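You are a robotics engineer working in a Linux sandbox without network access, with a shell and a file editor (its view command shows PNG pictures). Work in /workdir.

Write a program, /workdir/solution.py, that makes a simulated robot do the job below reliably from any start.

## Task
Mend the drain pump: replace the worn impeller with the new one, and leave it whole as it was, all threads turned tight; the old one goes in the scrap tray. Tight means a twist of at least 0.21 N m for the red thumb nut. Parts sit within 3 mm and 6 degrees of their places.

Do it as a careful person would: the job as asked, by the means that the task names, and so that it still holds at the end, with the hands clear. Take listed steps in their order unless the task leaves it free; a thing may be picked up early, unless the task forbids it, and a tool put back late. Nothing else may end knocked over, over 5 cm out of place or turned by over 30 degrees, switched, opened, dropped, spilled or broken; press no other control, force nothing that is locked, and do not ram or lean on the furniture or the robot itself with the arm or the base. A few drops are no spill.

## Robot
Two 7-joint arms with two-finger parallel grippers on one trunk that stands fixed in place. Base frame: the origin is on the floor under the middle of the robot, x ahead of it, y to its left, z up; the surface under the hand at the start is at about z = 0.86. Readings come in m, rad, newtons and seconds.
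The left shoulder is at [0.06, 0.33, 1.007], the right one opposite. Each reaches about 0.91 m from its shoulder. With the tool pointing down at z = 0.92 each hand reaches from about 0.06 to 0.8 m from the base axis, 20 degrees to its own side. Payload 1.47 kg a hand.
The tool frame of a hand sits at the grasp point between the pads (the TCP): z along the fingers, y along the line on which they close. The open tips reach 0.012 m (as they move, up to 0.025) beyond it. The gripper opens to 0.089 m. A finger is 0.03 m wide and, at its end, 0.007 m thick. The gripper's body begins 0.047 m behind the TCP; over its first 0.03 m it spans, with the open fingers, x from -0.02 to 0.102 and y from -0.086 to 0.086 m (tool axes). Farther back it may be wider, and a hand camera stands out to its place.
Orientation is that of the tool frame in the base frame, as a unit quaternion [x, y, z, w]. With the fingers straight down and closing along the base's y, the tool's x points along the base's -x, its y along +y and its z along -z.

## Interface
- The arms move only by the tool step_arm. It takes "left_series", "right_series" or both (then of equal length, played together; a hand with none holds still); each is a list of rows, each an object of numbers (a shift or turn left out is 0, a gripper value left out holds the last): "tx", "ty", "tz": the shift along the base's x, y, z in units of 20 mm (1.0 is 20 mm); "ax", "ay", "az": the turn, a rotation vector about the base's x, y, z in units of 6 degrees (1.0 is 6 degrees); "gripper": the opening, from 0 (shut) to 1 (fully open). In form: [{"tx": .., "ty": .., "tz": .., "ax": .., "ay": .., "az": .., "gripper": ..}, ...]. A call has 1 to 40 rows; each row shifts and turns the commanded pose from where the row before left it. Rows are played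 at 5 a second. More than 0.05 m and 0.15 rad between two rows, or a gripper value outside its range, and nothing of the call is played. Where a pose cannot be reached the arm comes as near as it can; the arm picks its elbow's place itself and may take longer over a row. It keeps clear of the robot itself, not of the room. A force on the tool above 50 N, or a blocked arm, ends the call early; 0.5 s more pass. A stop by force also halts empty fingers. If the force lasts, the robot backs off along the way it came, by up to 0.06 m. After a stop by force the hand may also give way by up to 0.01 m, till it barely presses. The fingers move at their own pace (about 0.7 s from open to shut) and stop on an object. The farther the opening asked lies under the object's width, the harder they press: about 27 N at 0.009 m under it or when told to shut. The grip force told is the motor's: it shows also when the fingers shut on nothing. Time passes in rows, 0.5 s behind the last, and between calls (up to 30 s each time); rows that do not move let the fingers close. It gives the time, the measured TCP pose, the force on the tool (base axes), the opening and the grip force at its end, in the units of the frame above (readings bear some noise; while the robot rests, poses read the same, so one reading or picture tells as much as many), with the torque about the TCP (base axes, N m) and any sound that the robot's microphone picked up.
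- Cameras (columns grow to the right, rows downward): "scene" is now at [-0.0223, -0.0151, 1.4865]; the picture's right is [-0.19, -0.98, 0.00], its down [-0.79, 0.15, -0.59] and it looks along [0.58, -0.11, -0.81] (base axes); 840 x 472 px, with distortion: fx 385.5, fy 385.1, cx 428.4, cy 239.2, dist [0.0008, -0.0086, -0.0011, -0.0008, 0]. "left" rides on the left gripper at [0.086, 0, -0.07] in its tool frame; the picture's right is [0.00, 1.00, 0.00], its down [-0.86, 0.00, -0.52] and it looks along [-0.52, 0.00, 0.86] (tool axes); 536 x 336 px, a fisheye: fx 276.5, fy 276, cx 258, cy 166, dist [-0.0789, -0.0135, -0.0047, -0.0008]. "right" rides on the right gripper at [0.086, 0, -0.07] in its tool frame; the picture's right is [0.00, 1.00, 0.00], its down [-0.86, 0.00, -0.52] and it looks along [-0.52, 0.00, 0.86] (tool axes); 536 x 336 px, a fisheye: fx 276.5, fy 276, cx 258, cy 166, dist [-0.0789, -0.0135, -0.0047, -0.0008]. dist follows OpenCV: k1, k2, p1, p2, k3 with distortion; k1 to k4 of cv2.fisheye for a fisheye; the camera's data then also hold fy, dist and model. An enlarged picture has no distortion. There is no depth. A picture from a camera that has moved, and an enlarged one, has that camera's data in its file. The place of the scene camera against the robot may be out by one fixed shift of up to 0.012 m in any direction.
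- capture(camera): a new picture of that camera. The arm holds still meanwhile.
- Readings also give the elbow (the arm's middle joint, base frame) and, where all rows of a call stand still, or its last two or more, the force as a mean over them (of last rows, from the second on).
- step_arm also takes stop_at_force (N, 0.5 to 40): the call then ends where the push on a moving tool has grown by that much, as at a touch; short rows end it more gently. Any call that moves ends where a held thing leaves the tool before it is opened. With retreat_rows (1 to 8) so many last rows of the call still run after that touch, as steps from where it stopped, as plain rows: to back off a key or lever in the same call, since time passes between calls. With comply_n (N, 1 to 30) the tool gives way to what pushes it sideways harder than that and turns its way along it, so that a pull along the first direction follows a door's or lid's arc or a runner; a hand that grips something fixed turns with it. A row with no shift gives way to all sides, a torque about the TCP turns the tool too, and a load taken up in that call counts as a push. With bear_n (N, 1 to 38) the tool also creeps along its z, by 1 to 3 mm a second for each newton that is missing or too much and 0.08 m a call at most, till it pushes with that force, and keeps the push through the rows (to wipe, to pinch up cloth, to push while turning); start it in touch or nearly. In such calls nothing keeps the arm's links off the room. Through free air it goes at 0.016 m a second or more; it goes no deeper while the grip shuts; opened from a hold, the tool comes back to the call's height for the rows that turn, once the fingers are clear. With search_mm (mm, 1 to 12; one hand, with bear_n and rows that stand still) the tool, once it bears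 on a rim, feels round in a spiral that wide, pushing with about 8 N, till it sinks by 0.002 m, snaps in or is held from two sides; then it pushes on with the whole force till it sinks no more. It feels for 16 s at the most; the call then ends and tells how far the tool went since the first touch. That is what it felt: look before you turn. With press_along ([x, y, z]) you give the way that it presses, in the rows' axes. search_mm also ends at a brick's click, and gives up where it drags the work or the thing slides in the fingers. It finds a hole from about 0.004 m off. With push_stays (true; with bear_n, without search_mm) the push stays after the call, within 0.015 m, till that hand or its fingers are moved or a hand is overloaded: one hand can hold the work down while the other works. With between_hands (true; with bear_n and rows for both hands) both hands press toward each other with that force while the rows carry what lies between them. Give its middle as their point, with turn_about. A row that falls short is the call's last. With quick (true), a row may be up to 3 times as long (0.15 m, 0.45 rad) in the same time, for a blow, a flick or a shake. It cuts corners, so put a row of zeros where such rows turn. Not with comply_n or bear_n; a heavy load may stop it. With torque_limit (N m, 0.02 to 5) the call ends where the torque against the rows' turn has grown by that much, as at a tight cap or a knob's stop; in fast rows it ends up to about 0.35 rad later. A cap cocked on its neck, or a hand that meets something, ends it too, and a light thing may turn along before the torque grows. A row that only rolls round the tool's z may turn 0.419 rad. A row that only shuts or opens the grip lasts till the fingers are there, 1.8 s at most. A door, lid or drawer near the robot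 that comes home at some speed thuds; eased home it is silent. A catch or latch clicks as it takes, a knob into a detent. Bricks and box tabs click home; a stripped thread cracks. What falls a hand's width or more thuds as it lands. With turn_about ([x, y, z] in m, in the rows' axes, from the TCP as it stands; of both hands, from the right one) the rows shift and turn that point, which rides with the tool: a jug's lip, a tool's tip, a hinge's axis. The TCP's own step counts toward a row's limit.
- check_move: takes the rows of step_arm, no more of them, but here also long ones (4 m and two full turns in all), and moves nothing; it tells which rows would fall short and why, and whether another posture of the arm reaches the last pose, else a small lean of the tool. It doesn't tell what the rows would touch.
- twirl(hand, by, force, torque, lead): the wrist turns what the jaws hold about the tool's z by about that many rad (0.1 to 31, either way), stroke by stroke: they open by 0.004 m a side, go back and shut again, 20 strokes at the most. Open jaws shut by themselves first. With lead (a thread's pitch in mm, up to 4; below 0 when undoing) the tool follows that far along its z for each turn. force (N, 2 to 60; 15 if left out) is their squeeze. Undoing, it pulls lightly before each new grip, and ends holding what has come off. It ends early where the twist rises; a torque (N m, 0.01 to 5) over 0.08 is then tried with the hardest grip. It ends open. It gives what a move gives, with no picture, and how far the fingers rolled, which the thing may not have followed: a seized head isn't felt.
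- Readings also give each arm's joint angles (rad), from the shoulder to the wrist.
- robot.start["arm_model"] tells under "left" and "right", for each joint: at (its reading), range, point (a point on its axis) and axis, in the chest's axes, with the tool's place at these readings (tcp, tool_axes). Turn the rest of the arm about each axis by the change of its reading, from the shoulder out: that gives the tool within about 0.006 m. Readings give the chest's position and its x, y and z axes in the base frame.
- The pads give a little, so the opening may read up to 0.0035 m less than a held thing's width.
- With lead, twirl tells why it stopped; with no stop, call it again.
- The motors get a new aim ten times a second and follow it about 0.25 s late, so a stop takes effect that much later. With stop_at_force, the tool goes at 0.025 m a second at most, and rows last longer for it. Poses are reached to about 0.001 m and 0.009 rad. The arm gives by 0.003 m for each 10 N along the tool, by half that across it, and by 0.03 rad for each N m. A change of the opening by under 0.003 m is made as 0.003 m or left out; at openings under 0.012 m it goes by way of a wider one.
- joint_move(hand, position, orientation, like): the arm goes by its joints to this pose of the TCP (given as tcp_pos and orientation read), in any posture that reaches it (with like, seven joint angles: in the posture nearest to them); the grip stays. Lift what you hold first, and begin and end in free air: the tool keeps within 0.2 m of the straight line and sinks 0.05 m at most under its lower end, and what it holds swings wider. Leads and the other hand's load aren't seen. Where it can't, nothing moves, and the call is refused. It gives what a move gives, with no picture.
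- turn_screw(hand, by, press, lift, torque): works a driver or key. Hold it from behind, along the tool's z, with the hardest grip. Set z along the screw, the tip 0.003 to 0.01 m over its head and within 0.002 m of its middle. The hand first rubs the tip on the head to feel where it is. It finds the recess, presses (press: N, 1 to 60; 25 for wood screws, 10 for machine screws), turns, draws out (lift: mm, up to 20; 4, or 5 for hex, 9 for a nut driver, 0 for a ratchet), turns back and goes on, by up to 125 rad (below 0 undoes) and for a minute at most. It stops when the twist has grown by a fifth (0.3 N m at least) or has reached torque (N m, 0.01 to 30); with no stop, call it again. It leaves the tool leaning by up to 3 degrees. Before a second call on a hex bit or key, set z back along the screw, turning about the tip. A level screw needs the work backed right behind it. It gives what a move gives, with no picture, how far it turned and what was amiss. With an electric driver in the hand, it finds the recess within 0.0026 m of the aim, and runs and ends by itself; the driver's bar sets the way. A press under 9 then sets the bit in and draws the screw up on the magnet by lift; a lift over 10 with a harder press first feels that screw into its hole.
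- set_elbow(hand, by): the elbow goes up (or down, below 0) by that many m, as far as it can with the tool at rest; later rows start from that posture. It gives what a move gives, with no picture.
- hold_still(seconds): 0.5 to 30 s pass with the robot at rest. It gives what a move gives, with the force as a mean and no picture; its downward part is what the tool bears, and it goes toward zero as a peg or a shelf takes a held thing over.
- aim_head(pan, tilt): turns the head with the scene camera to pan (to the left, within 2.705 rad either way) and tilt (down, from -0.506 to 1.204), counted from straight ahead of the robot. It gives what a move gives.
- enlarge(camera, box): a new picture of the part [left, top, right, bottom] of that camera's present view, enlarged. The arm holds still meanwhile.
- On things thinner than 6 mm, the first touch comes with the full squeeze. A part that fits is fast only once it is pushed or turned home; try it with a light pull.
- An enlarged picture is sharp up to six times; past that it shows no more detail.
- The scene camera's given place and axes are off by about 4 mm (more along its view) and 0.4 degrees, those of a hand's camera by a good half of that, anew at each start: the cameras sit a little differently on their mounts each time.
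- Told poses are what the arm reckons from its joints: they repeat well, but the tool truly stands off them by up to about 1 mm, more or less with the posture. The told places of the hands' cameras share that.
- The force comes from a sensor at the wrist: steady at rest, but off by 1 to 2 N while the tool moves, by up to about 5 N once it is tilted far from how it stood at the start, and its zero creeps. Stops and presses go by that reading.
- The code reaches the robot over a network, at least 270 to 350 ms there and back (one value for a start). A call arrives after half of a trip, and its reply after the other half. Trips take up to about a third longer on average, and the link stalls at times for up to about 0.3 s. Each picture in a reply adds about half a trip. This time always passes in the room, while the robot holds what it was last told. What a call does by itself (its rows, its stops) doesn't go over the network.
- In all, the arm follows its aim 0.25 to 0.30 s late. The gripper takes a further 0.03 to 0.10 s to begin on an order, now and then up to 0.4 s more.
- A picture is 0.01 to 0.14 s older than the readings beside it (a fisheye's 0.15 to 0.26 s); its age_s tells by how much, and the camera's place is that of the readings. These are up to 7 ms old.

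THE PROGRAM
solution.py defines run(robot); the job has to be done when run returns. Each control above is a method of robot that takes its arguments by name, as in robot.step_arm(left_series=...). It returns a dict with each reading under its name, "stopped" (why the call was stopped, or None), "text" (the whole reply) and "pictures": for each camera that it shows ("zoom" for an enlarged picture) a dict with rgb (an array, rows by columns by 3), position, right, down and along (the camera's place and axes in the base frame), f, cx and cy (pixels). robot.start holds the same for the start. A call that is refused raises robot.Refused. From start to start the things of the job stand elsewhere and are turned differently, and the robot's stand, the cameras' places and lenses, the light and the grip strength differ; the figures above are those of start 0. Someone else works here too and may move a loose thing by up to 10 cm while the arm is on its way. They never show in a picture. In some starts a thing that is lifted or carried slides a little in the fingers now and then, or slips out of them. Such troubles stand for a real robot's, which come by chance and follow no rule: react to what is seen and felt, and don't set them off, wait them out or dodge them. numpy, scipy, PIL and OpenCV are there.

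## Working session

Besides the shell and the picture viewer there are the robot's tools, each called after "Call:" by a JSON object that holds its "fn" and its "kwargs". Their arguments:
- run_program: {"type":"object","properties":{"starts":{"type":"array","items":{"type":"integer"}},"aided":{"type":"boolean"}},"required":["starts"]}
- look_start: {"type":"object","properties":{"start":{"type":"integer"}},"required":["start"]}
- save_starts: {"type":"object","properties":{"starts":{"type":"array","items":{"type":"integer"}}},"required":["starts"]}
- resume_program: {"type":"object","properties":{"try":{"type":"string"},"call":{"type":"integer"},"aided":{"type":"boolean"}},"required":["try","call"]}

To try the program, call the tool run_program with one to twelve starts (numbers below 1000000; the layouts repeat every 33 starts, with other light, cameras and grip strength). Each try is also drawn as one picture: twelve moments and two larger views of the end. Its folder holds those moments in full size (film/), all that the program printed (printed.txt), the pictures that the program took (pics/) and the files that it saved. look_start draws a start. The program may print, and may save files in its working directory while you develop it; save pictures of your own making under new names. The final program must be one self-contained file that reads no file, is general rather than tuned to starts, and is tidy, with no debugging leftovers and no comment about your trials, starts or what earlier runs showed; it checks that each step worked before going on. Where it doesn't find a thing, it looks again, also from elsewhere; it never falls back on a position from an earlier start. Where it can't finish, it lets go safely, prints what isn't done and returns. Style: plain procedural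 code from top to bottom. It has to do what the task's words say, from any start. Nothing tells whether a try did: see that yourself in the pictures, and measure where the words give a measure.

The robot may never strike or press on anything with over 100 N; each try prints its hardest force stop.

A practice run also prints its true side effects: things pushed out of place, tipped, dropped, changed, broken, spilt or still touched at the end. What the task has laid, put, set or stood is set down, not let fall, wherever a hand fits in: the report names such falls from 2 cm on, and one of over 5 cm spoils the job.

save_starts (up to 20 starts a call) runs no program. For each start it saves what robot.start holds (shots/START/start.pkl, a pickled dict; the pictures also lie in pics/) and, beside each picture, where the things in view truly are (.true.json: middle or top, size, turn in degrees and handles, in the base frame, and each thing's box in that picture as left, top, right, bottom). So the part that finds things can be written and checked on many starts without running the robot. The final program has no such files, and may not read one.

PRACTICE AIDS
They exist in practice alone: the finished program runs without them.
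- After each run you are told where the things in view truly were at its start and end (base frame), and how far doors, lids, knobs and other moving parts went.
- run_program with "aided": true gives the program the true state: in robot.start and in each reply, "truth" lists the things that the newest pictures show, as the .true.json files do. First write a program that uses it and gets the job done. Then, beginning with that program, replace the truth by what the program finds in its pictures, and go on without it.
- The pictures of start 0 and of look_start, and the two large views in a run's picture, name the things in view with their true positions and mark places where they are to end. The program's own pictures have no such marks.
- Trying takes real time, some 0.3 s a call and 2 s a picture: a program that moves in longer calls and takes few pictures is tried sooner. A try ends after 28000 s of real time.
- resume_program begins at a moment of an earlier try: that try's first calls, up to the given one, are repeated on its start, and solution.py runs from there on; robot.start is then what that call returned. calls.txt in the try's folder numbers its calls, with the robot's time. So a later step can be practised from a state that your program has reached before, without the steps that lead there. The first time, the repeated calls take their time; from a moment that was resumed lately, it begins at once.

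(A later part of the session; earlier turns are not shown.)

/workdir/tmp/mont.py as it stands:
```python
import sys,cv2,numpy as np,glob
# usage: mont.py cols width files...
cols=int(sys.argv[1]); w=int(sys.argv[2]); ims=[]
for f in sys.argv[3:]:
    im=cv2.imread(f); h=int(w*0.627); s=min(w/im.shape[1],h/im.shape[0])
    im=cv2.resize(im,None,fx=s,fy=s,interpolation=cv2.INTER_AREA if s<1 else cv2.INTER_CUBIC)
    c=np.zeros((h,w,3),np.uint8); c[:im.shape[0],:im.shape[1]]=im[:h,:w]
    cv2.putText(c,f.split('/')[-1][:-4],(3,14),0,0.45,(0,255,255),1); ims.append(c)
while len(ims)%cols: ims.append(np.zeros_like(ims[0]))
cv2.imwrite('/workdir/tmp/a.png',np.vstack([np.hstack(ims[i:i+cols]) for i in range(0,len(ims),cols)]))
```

Call:
{"fn": "run_program", "kwargs": {"starts": [0,1,2,19,23,26,30,25], "aided": true}}

```text
start 0: the program ran to its end; ended at 26 s after 13 calls; force stops 0; side effects: none; picture: runs/017_start0/film.png
truly, at the start (base frame, m): drain pump motor middle [0.362, -0.203, 0.934], turned -119.0 degrees; new impeller middle [0.326, 0.132, 0.877], turned 96.0 degrees; pump cover middle [0.352, -0.198, 0.976], turned -119.0 degrees; red thumb nut middle [0.387, -0.157, 0.995], turned -119.0 degrees; red thumb nut middle [0.336, -0.249, 0.995], turned -119.0 degrees; drain scrap top [0.439, -0.034, 0.864], turned 179.0 degrees; pump leaflet middle [0.345, -0.576, 0.993], turned -92.0 degrees; scrap tray middle [0.439, -0.034, 0.866], turned 179.0 degrees; spares dish middle [0.326, 0.132, 0.866], turned 96.0 degrees; button back middle [0.518, -0.016, 0.862], turned 90.0 degrees; measuring jug middle [0.58, -0.56, 0.932], turned -120.0 degrees; button back middle [0.529, 0.029, 0.862], turned 90.0 degrees; red thread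 spool middle [0.58, -0.33, 0.885], turned 90.0 degrees; button press ram middle [0.73, -0.07, 1.123], slid to -0.0 (shut 0.0, open 0.092); button back middle [0.526, -0.106, 0.862], turned 90.0 degrees; red thread spool middle [0.595, -0.375, 0.885], turned 90.0 degrees
truly, at the end (base frame, m): drain pump motor middle [0.362, -0.203, 0.934], turned -119.0 degrees; new impeller middle [0.326, 0.132, 0.877], turned 96.0 degrees; pump cover middle [0.352, -0.198, 0.976], turned -119.0 degrees; red thumb nut middle [0.387, -0.157, 0.995], turned -119.0 degrees; red thumb nut middle [0.336, -0.249, 0.995], turned -119.0 degrees; drain scrap top [0.439, -0.034, 0.864], turned 179.0 degrees; scrap tray middle [0.439, -0.034, 0.866], turned 179.0 degrees; button back middle [0.526, -0.106, 0.862], turned 90.0 degrees; button back middle [0.518, -0.016, 0.862], turned 90.0 degrees; button back middle [0.547, -0.049, 0.862], turned 90.0 degrees; empty bobbin middle [0.59, -0.2, 0.866], turned 90.0 degrees; empty bobbin middle [0.59, -0.235, 0.866], turned 90.0 degrees; cloth button shell middle [0.581, -0.083, 0.862], turned 90.0 degrees; empty bobbin middle [0.59, -0.27, 0.866], turned 90.0 degrees; red thread spool middle [0.58, -0.33, 0.885], turned 90.0 degrees; button back middle [0.529, 0.029, 0.862], turned 90.0 degrees
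truly, parts that move: button press ram slides from 0 (shut) to 92 (open) mm: -0 at the start, -0 to -0 on the way, -0 at the end; ironing press dial turns from 0 (shut) to 150 (open) degrees: 0 at the start, 0 to 0 on the way, 0 at the end

start 1: the program ran to its end; ended at 24 s after 13 calls; force stops 0; side effects: none; picture: runs/017_start1/film.png
truly, at the start (base frame, m): drain pump motor middle [0.385, -0.021, 0.934], turned -98.0 degrees; new impeller middle [0.402, 0.239, 0.877], turned 100.0 degrees; pump cover middle [0.374, -0.02, 0.976], turned -98.0 degrees; red thumb nut middle [0.392, 0.031, 0.995], turned -98.0 degrees; red thumb nut middle [0.378, -0.074, 0.995], turned -98.0 degrees; drain scrap top [0.535, 0.21, 0.864], turned 90.0 degrees; pump leaflet middle [0.439, -0.392, 0.993], turned -89.0 degrees; spares dish middle [0.402, 0.239, 0.866], turned 100.0 degrees; scrap tray middle [0.535, 0.21, 0.866], turned 90.0 degrees
truly, at the end (base frame, m): drain pump motor middle [0.385, -0.021, 0.934], turned -98.0 degrees; new impeller middle [0.402, 0.239, 0.877], turned 100.0 degrees; pump cover middle [0.374, -0.02, 0.976], turned -98.0 degrees; red thumb nut middle [0.392, 0.031, 0.995], turned -98.0 degrees; red thumb nut middle [0.378, -0.074, 0.995], turned -98.0 degrees; drain scrap top [0.535, 0.21, 0.864], turned 90.0 degrees; spares dish middle [0.402, 0.239, 0.866], turned 100.0 degrees; button back middle [0.626, -0.006, 0.862], turned 90.0 degrees; button back middle [0.618, 0.084, 0.862], turned 90.0 degrees; scrap tray middle [0.535, 0.21, 0.866], turned 90.0 degrees; button back middle [0.647, 0.051, 0.862], turned 90.0 degrees; button back middle [0.629, 0.129, 0.862], turned 90.0 degrees; cloth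 button shell middle [0.681, 0.017, 0.862], turned 90.0 degrees; cloth button shell middle [0.672, 0.102, 0.862], turned 90.0 degrees; pump leaflet middle [0.439, -0.392, 0.993], turned -89.0 degrees; empty bobbin middle [0.69, -0.135, 0.866], turned 90.0 degrees

start 2: the program ran to its end; ended at 25 s after 13 calls; force stops 0; side effects: none; picture: runs/017_start2/film.png
truly, at the start (base frame, m): drain pump motor middle [0.546, -0.078, 0.934], turned -64.0 degrees; new impeller middle [0.448, 0.188, 0.877], turned 112.0 degrees; pump cover middle [0.536, -0.083, 0.976], turned -64.0 degrees; red thumb nut middle [0.522, -0.031, 0.995], turned -64.0 degrees; red thumb nut middle [0.57, -0.126, 0.995], turned -64.0 degrees; drain scrap top [0.585, 0.16, 0.864], turned 90.0 degrees; spares dish middle [0.448, 0.188, 0.866], turned 112.0 degrees; scrap tray middle [0.585, 0.16, 0.866], turned 90.0 degrees; pump leaflet middle [0.515, -0.49, 0.993], turned -89.0 degrees; button back middle [0.679, 0.079, 0.862], turned 90.0 degrees; button back middle [0.668, 0.034, 0.862], turned 90.0 degrees
truly, at the end (base frame, m): drain pump motor middle [0.546, -0.078, 0.934], turned -64.0 degrees; new impeller middle [0.448, 0.188, 0.877], turned 112.0 degrees; pump cover middle [0.536, -0.083, 0.976], turned -64.0 degrees; red thumb nut middle [0.522, -0.031, 0.995], turned -64.0 degrees; red thumb nut middle [0.57, -0.126, 0.995], turned -64.0 degrees; drain scrap top [0.585, 0.16, 0.864], turned 90.0 degrees; button back middle [0.676, -0.056, 0.862], turned 90.0 degrees; button back middle [0.668, 0.034, 0.862], turned 90.0 degrees; button back middle [0.697, 0.001, 0.862], turned 90.0 degrees; button back middle [0.679, 0.079, 0.862],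 turned 90.0 degrees; cloth button shell middle [0.731, -0.033, 0.862], turned 90.0 degrees; scrap tray middle [0.585, 0.16, 0.866], turned 90.0 degrees; cloth button shell middle [0.722, 0.052, 0.862], turned 90.0 degrees; empty bobbin middle [0.74, -0.15, 0.866], turned 90.0 degrees; spares dish middle [0.448, 0.188, 0.866], turned 112.0 degrees; cloth button shell middle [0.756, 0.019, 0.862], turned 90.0 degrees
truly, parts that move: button press ram slides from 0 (shut) to 92 (open) mm: -0 at the start, -0 to -0 on the way, -0 at the end

start 19: the program ran to its end; ended at 24 s after 13 calls; force stops 0; side effects: none; picture: runs/017_start19/film.png
truly, at the start (base frame, m): drain pump motor middle [0.548, -0.065, 0.934], turned -84.0 degrees; new impeller middle [0.557, 0.281, 0.877], turned 99.0 degrees; pump cover middle [0.537, -0.066, 0.976], turned -84.0 degrees; red thumb nut middle [0.542, -0.013, 0.995], turned -84.0 degrees; red thumb nut middle [0.554, -0.118, 0.995], turned -84.0 degrees; drain scrap top [0.586, 0.12, 0.864], turned 82.0 degrees; spares dish middle [0.557, 0.281, 0.866], turned 99.0 degrees; scrap tray middle [0.586, 0.12, 0.866], turned 82.0 degrees; pump leaflet middle [0.501, -0.406, 0.993], turned -89.0 degrees
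truly, at the end (base frame, m): drain pump motor middle [0.548, -0.065, 0.934], turned -84.0 degrees; new impeller middle [0.557, 0.281, 0.877], turned 99.0 degrees; pump cover middle [0.537, -0.066, 0.976], turned -84.0 degrees; red thumb nut middle [0.542, -0.013, 0.995], turned -84.0 degrees; red thumb nut middle [0.554, -0.118, 0.995], turned -84.0 degrees; drain scrap top [0.586, 0.12, 0.864], turned 82.0 degrees; button back middle [0.676, -0.006, 0.862], turned 90.0 degrees; scrap tray middle [0.586, 0.12, 0.866], turned 82.0 degrees; button back middle [0.668, 0.084, 0.862], turned 90.0 degrees; button back middle [0.697, 0.051, 0.862], turned 90.0 degrees; cloth button shell middle [0.731, 0.017, 0.862], turned 90.0 degrees; empty bobbin middle [0.74, -0.1, 0.866], turned 90.0 degrees; empty bobbin middle [0.74, -0.135, 0.866], turned 90.0 degrees; button back middle [0.679, 0.129, 0.862], turned 90.0 degrees; empty bobbin middle [0.74, -0.17, 0.866], turned 90.0 degrees; cloth button shell middle [0.722, 0.102, 0.862], turned 90.0 degrees

start 23: the program ran to its end; ended at 25 s after 13 calls; force stops 0; side effects: none; picture: runs/017_start23/film.png
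truly, at the start (base frame, m): drain pump motor middle [0.347, -0.166, 0.934], turned -88.0 degrees; new impeller middle [0.354, 0.11, 0.877], turned 105.0 degrees; pump cover middle [0.336, -0.167, 0.976], turned -88.0 degrees; red thumb nut middle [0.345, -0.113, 0.995], turned -88.0 degrees; red thumb nut middle [0.349, -0.219, 0.995], turned -88.0 degrees; drain scrap top [0.489, -0.056, 0.864], turned -79.0 degrees; pump leaflet middle [0.391, -0.571, 0.993], turned -95.0 degrees; measuring jug middle [0.63, -0.56, 0.932], turned -120.0 degrees; softener bottle cap middle [0.77, -0.485, 1.03], turned -100.0 degrees; red thread spool middle [0.645, -0.375, 0.885], turned 90.0 degrees; red thread spool middle [0.63, -0.33, 0.885], turned 90.0 degrees; spares dish middle [0.354, 0.11, 0.866], turned 105.0 degrees; scrap tray middle [0.489, -0.056, 0.866], turned -79.0 degrees; softener bottle middle [0.77, -0.485, 0.949], turned -100.0 degrees; empty bobbin middle [0.64, -0.27, 0.866], turned 90.0 degrees
truly, at the end (base frame, m): drain pump motor middle [0.347, -0.166, 0.934], turned -88.0 degrees; new impeller middle [0.354, 0.11, 0.877], turned 105.0 degrees; pump cover middle [0.336, -0.167, 0.976], turned -88.0 degrees; red thumb nut middle [0.345, -0.113, 0.995], turned -88.0 degrees; red thumb nut middle [0.349, -0.219, 0.995], turned -88.0 degrees; drain scrap top [0.489, -0.056, 0.864], turned -79.0 degrees; scrap tray middle [0.489, -0.056, 0.866], turned -79.0 degrees; spares dish middle [0.354, 0.11, 0.866], turned 105.0 degrees; button back middle [0.576, -0.106, 0.862], turned 90.0 degrees; button back middle [0.568, -0.016, 0.862], turned 90.0 degrees; button back middle [0.597, -0.049, 0.862], turned 90.0 degrees; button back middle [0.579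, 0.029, 0.862], turned 90.0 degrees; cloth button shell middle [0.631, -0.083, 0.862], turned 90.0 degrees; empty bobbin middle [0.64, -0.2, 0.866], turned 90.0 degrees; cloth button shell middle [0.622, 0.002, 0.862], turned 90.0 degrees; red thread spool middle [0.63, -0.33, 0.885], turned 90.0 degrees

start 26: the program ran to its end; ended at 25 s after 13 calls; force stops 0; side effects: none; picture: runs/017_start26/film.png
truly, at the start (base frame, m): drain pump motor middle [0.35, -0.191, 0.934], turned -140.0 degrees; new impeller middle [0.296, 0.034, 0.877], turned 65.0 degrees; pump cover middle [0.343, -0.183, 0.976], turned -140.0 degrees; red thumb nut middle [0.391, -0.157, 0.995], turned -140.0 degrees; red thumb nut middle [0.31, -0.225, 0.995], turned -153.0 degrees; drain scrap top [0.435, 0.01, 0.864], turned 90.0 degrees; pump leaflet middle [0.342, -0.585, 0.993], turned -82.0 degrees; scrap tray middle [0.435, 0.01, 0.866], turned 90.0 degrees; spares dish middle [0.296, 0.034, 0.866], turned 65.0 degrees; silver bangle middle [0.55, 0.04, 0.864], turned 90.0 degrees; red thread spool middle [0.58, -0.43, 0.885], turned 90.0 degrees; button back middle [0.529, -0.071, 0.862], turned 90.0 degrees; button back middle [0.518, -0.116, 0.862], turned 90.0 degrees; red thread spool middle [0.595, -0.475, 0.885], turned 90.0 degrees; empty bobbin middle [0.59, -0.37, 0.866], turned 90.0 degrees; empty bobbin middle [0.59, -0.335, 0.866], turned 90.0 degrees
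truly, at the end (base frame, m): drain pump motor middle [0.35, -0.191, 0.934], turned -140.0 degrees; new impeller middle [0.296, 0.034, 0.877], turned 65.0 degrees; pump cover middle [0.343, -0.183, 0.976], turned -140.0 degrees; red thumb nut middle [0.391, -0.157, 0.995], turned -140.0 degrees; red thumb nut middle [0.31, -0.225, 0.995], turned -153.0 degrees; drain scrap top [0.435, 0.01, 0.864], turned 90.0 degrees; spares dish middle [0.296, 0.034, 0.866], turned 65.0 degrees; button back middle [0.518, -0.116, 0.862], turned 90.0 degrees; button back middle [0.526, -0.206, 0.862], turned 90.0 degrees; scrap tray middle [0.435, 0.01, 0.866], turned 90.0 degrees; button back middle [0.547, -0.149, 0.862], turned 90.0 degrees; button back middle [0.529, -0.071, 0.862], turned 90.0 degrees; cloth button shell middle [0.581, -0.183, 0.862], turned 90.0 degrees; cloth button shell middle [0.572, -0.098, 0.862], turned 90.0 degrees; cloth button shell middle [0.606, -0.131, 0.862], turned 90.0 degrees; cloth button shell middle [0.588, -0.052, 0.862], turned 90.0 degrees
truly, parts that move: button press ram slides from 0 (shut) to 92 (open) mm: -0 at the start, -0 to -0 on the way, -0 at the end; ironing press dial turns from 0 (shut) to 150 (open) degrees: 0 at the start, 0 to 0 on the way, 0 at the end

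start 30: the program ran to its end; ended at 24 s after 13 calls; force stops 0; side effects: none; picture: runs/017_start30/film.png
truly, at the start (base frame, m): drain pump motor middle [0.412, -0.24, 0.934], turned -45.0 degrees; new impeller middle [0.344, 0.1, 0.877], turned 100.0 degrees; pump cover middle [0.404, -0.248, 0.976], turned -45.0 degrees; red thumb nut middle [0.374, -0.202, 0.995], turned -45.0 degrees; red thumb nut middle [0.449, -0.278, 0.995], turned -45.0 degrees; drain scrap top [0.485, 0.06, 0.864], turned 90.0 degrees; scrap tray middle [0.485, 0.06, 0.866], turned 90.0 degrees; spares dish middle [0.344, 0.1, 0.866], turned 100.0 degrees; button back middle [0.568, -0.066, 0.862], turned 90.0 degrees; button back middle [0.579, -0.021, 0.862], turned 90.0 degrees; button back middle [0.597, -0.099, 0.862], turned 90.0 degrees; silver bangle middle [0.6, 0.09, 0.864], turned 90.0 degrees; cloth button shell middle [0.622, -0.048, 0.862], turned 90.0 degrees; button back middle [0.576, -0.156, 0.862], turned 90.0 degrees; cloth button shell middle [0.638, -0.002, 0.862], turned 90.0 degrees; button press ram middle [0.78, -0.12, 1.123], slid to -0.0 (shut 0.0, open 0.092)
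truly, at the end (base frame, m): drain pump motor middle [0.412, -0.24, 0.934], turned -45.0 degrees; new impeller middle [0.344, 0.1, 0.877], turned 100.0 degrees; pump cover middle [0.404, -0.248, 0.976], turned -45.0 degrees; red thumb nut middle [0.374, -0.202, 0.995], turned -45.0 degrees; red thumb nut middle [0.449, -0.278, 0.995], turned -45.0 degrees; drain scrap top [0.485, 0.06, 0.864], turned 90.0 degrees; button back middle [0.576, -0.156, 0.862], turned 90.0 degrees; button back middle [0.568, -0.066, 0.862], turned 90.0 degrees; button back middle [0.597, -0.099, 0.862], turned 90.0 degrees; empty bobbin middle [0.64, -0.25, 0.866], turned 90.0 degrees; cloth button shell middle [0.631, -0.133, 0.862], turned 90.0 degrees; empty bobbin middle [0.64, -0.285, 0.866], turned 90.0 degrees; button back middle [0.579, -0.021, 0.862], turned 90.0 degrees; empty bobbin middle [0.64, -0.32, 0.866], turned 90.0 degrees; red thread spool middle [0.63, -0.38, 0.885], turned 90.0 degrees; cloth button shell middle [0.622, -0.048, 0.862], turned 90.0 degrees
truly, parts that move: button press ram slides from 0 (shut) to 92 (open) mm: -0 at the start, -0 to -0 on the way, -0 at the end

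start 25: the program ran to its end; ended at 23 s after 13 calls; force stops 0; side effects: none; picture: runs/017_start25/film.png
truly, at the start (base frame, m): drain pump motor middle [0.321, -0.067, 0.934], turned -75.0 degrees; new impeller middle [0.295, 0.155, 0.877], turned 104.0 degrees; pump cover middle [0.311, -0.07, 0.976], turned -75.0 degrees; red thumb nut middle [0.307, -0.016, 0.995], turned -75.0 degrees; red thumb nut middle [0.335, -0.118, 0.995], turned -75.0 degrees; drain scrap top [0.435, 0.16, 0.864], turned 90.0 degrees; button back middle [0.526, -0.056, 0.862], turned 90.0 degrees; empty bobbin middle [0.59, -0.15, 0.866], turned 90.0 degrees; red thread spool middle [0.58, -0.28, 0.885], turned 90.0 degrees; button press ram middle [0.73, -0.02, 1.123], slid to -0.0 (shut 0.0, open 0.092); empty bobbin middle [0.59, -0.185, 0.866], turned 90.0 degrees; spares dish middle [0.295, 0.155, 0.866], turned 104.0 degrees; empty bobbin middle [0.59, -0.22, 0.866], turned 90.0 degrees; scrap tray middle [0.435, 0.16, 0.866], turned 90.0 degrees; button back middle [0.547, 0.001, 0.862], turned 90.0 degrees; button back middle [0.518, 0.034, 0.862], turned 90.0 degrees
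truly, at the end (base frame, m): drain pump motor middle [0.321, -0.067, 0.934], turned -75.0 degrees; new impeller middle [0.295, 0.155, 0.877], turned 104.0 degrees; pump cover middle [0.311, -0.07, 0.976], turned -75.0 degrees; red thumb nut middle [0.307, -0.016, 0.995], turned -75.0 degrees; red thumb nut middle [0.335, -0.118, 0.995], turned -75.0 degrees; drain scrap top [0.435, 0.16, 0.864], turned 90.0 degrees; spares dish middle [0.295, 0.155, 0.866], turned 104.0 degrees; button back middle [0.526, -0.056, 0.862], turned 90.0 degrees; button back middle [0.518, 0.034, 0.862], turned 90.0 degrees; scrap tray middle [0.435, 0.16, 0.866], turned 90.0 degrees; button back middle [0.547, 0.001, 0.862], turned 90.0 degrees; button back middle [0.529, 0.079, 0.862], turned 90.0 degrees; cloth button shell middle [0.581, -0.033, 0.862], turned 90.0 degrees; cloth button shell middle [0.572, 0.052, 0.862], turned 90.0 degrees; empty bobbin middle [0.59, -0.15, 0.866], turned 90.0 degrees; empty bobbin middle [0.59, -0.185, 0.866], turned 90.0 degrees
truly, parts that move: button press ram slides from 0 (shut) to 92 (open) mm: -0 at the start, -0 to -0 on the way, -0 at the end; ironing press dial turns from 0 (shut) to 150 (open) degrees: 0 at the start, 0 to 0 on the way, 0 at the end
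```

```bash
cd /workdir; grep wall runs/017*/log.txt; cat runs/017_start0/log.txt runs/017_start19/log.txt runs/017_start25/log.txt; ls runs/017_start0/pics; python3 tmp/mont.py 3 640 runs/017*/pics/003_scene.png
```

```text
runs/017_start0/log.txt:wall 1798853063.3538435 1798853087.280253
runs/017_start1/log.txt:wall 1798853063.269866 1798853084.9590938
runs/017_start19/log.txt:wall 1798853044.1227672 1798853066.3333135
runs/017_start2/log.txt:wall 1798853044.078047 1798853066.6287363
runs/017_start23/log.txt:wall 1798853044.1377332 1798853068.3046672
runs/017_start25/log.txt:wall 1798853060.4713147 1798853082.8889465
runs/017_start26/log.txt:wall 1798853044.1371512 1798853068.1853094
runs/017_start30/log.txt:wall 1798853062.9953759 1798853085.6413882
left err [-0.5  1.2  0. ] -0.0 z [0. 0.] tau -3.87 j7 -2.796 elbow [-0.01, 0.5442, 1.2009] 3.8 None
right err [-0.7 -0.7  0. ] 0.0027 z [-0.0018 -0.0009] tau -1.46 j7 1.393 elbow [0.0241, -0.2719, 1.2971] 6.2 None
right err [-0.3  2.   0.5] -0.0014 z [0.0031 0.0026] tau 0.88 j7 -1.009 elbow [-0.083, -0.361, 1.266] 13.7 None
right err [-0.2 -0.6  0.5] 0.003 z [ 0.0002 -0.0045] tau 1.96 j7 -1.906 elbow [-0.0199, -0.3779, 1.2899] 16.2 None
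   M [ 84.6  -0.1 -71. ] [-5.175e-01  8.000e-04  8.557e-01] [-0.0012  1.     -0.0017]
right err [0.1 0.  0. ] -0.0014 z [ 0.0028 -0.0002] tau 1.11 j7 -1.114 elbow [-0.0548, -0.3609, 1.28] 19.3 None
   M [ 84.9   0.2 -71. ] [-5.175e-01  4.000e-04  8.557e-01] [ 1.e-04  1.e+00 -4.e-04]
right err [-0.9 -0.5 -0.5] -0.0037 z [ 0.0043 -0.0012] tau -0.0 j7 -0.147 elbow [-0.0671, -0.326, 1.2761] 22.3 None
   M [ 84.8   0.1 -71.4] [-0.5177 -0.0009  0.8556] [0.0021 1.     0.0023]
right err [-0.3 -0.  -0.3] -0.0011 z [ 0.0007 -0.0044] tau -1.11 j7 0.792 elbow [-0.084, -0.2821, 1.2631] 25.3 None
   M [ 84.9   0.1 -71.6] [-0.5176  0.001   0.8556] [2.7e-03 1.0e+00 4.0e-04]
wall 1798853063.3538435 1798853087.280253
left err [-0.1  0.  -0.7] -0.0 z [-0.    -0.004] tau -3.87 j7 -2.77 elbow [-0.0051, 0.5491, 1.198] 2.9 None
right err [ 0.1 -0.5  0.3] 0.0037 z [0.0018 0.0008] tau 1.54 j7 -1.093 elbow [-0.041, -0.4011, 1.2783] 7.4 None
right err [ 0.2  1.3 -0.8] -0.0002 z [-0.0044 -0.0041] tau 0.94 j7 -0.948 elbow [0.1232, -0.288, 1.2948] 12.2 None
right err [-0.4 -0.2  0. ] 0.0013 z [-0.0007 -0.0019] tau 1.93 j7 -1.95 elbow [0.1808, -0.2641, 1.2711] 14.6 None
   M [ 84.9   0.  -71.6] [-5.181e-01 -1.000e-04  8.553e-01] [-0.0022  1.     -0.0013]
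right err [-0.5 -0.5  0.6] -0.0045 z [-0.0015 -0.0014] tau 1.06 j7 -1.08 elbow [0.155, -0.2781, 1.284] 17.6 None
   M [ 85.1   0.1 -71.4] [-5.173e-01 -2.000e-04  8.558e-01] [-1.1e-03  1.0e+00 -4.0e-04]
right err [ 0.2  0.6 -0.8] -0.0002 z [-0.0005  0.0019] tau -0.0 j7 -0.04 elbow [0.151, -0.266, 1.2831] 20.6 None
   M [ 84.6  -0.1 -71.2] [-5.184e-01  7.000e-04  8.551e-01] [ 3.e-04  1.e+00 -6.e-04]
right err [ 0.4 -0.9  0.5] 0.0014 z [-0.0014  0.0024] tau -1.06 j7 1.016 elbow [0.1449, -0.2609, 1.2841] 23.6 None
   M [ 85.    0.1 -71.4] [-5.160e-01  7.000e-04  8.566e-01] [ 1.e-04  1.e+00 -7.e-04]
wall 1798853044.1227672 1798853066.3333135
left err [-0.2 -0.3  0.5] -0.0 z [0.002 0.002] tau -3.87 j7 -2.775 elbow [-0.006, 0.5481, 1.1989] 2.9 None
right err [-0.8 -1.   0.2] -0.0007 z [-0.0018 -0.0008] tau 1.54 j7 -1.091 elbow [-0.041, -0.4001, 1.2779] 7.3 None
right err [ 0.5  0.5 -0.2] 0.0013 z [ 0.0003 -0.0028] tau 0.93 j7 -0.995 elbow [-0.0211, -0.391, 1.287] 11.4 None
right err [ 0.4 -1.5  0.4] 0.0027 z [ 0. -0.] tau 1.95 j7 -1.925 elbow [0.03, -0.3711, 1.2999] 13.9 None
   M [ 84.6   0.7 -71.3] [-5.161e-01  1.000e-04  8.565e-01] [7.e-04 1.e+00 4.e-04]
right err [-0.1  0.3 -0.2] -0.003 z [0.001  0.0044] tau 1.1 j7 -1.1 elbow [0.0, -0.3782, 1.2951] 16.8 None
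   M [ 85.   -0.1 -71.5] [-0.5173  0.0023  0.8558] [ 4.2e-03  1.0e+00 -2.0e-04]
right err [0.1 0.2 0.6] 0.003 z [0.0037 0.0015] tau 0.0 j7 -0.086 elbow [-0.0139, -0.363, 1.2939] 19.7 None
   M [ 84.8   0.1 -71.2] [-5.176e-01  5.000e-04  8.556e-01] [2.4e-03 1.0e+00 9.0e-04]
right err [0.  0.5 0. ] 0.0003 z [-0.0002 -0.002 ] tau -1.1 j7 0.915 elbow [-0.034, -0.3439, 1.2891] 22.6 None
   M [ 84.7   0.3 -71.1] [-5.182e-01 -5.000e-04  8.553e-01] [0.0021 1.     0.0019]
wall 1798853060.4713147 1798853082.8889465
000_left.json
000_left.png
000_right.json
000_right.png
000_scene.json
000_scene.png
004_scene.json
004_scene.png
005_zoom.json
005_zoom.png
009_zoom.json
009_zoom.png
012_zoom.json
012_zoom.png
014_zoom.json
014_zoom.png
017_zoom.json
017_zoom.png[ WARN:0@0.011] global loadsave.cpp:275 findDecoder imread_('runs/017*/pics/003_scene.png'): can't open/read file: check file path/integrity
Traceback (most recent call last):
  File "/workdir/tmp/mont.py", line 5, in <module>
    im=cv2.imread(f); h=int(w*0.627); s=min(w/im.shape[1],h/im.shape[0])
                                              ^^^^^^^^
AttributeError: 'NoneType' object has no attribute 'shape'
```

View /workdir/tmp/a.png

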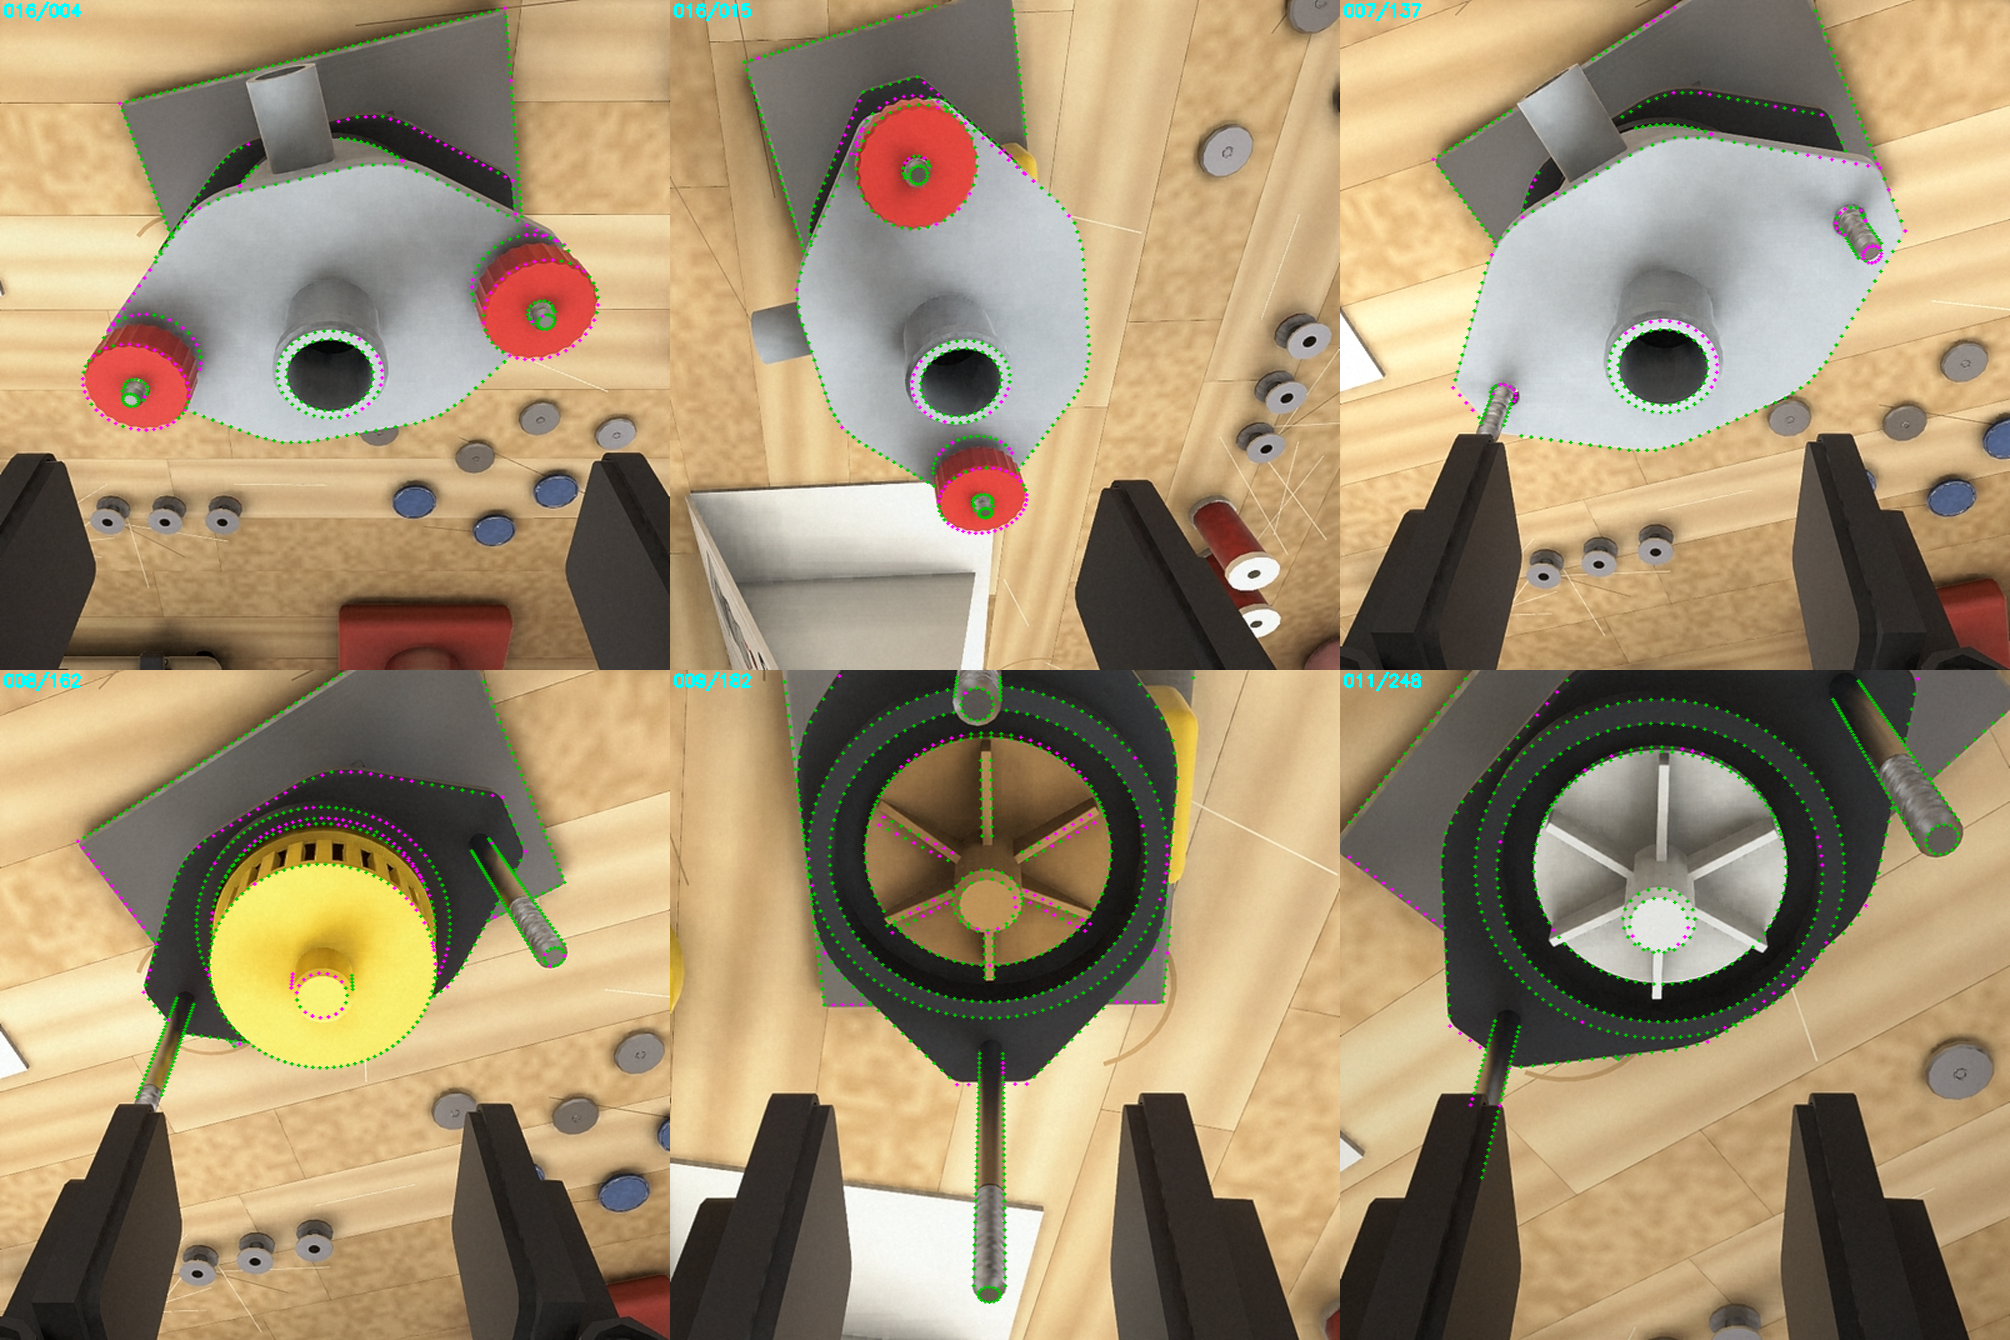

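```bash
cd /workdir; python3 tmp/mont.py 3 640 runs/017*/pics/004_scene.png runs/017_start0/pics/005_zoom.png
```

```text
(no output)
```

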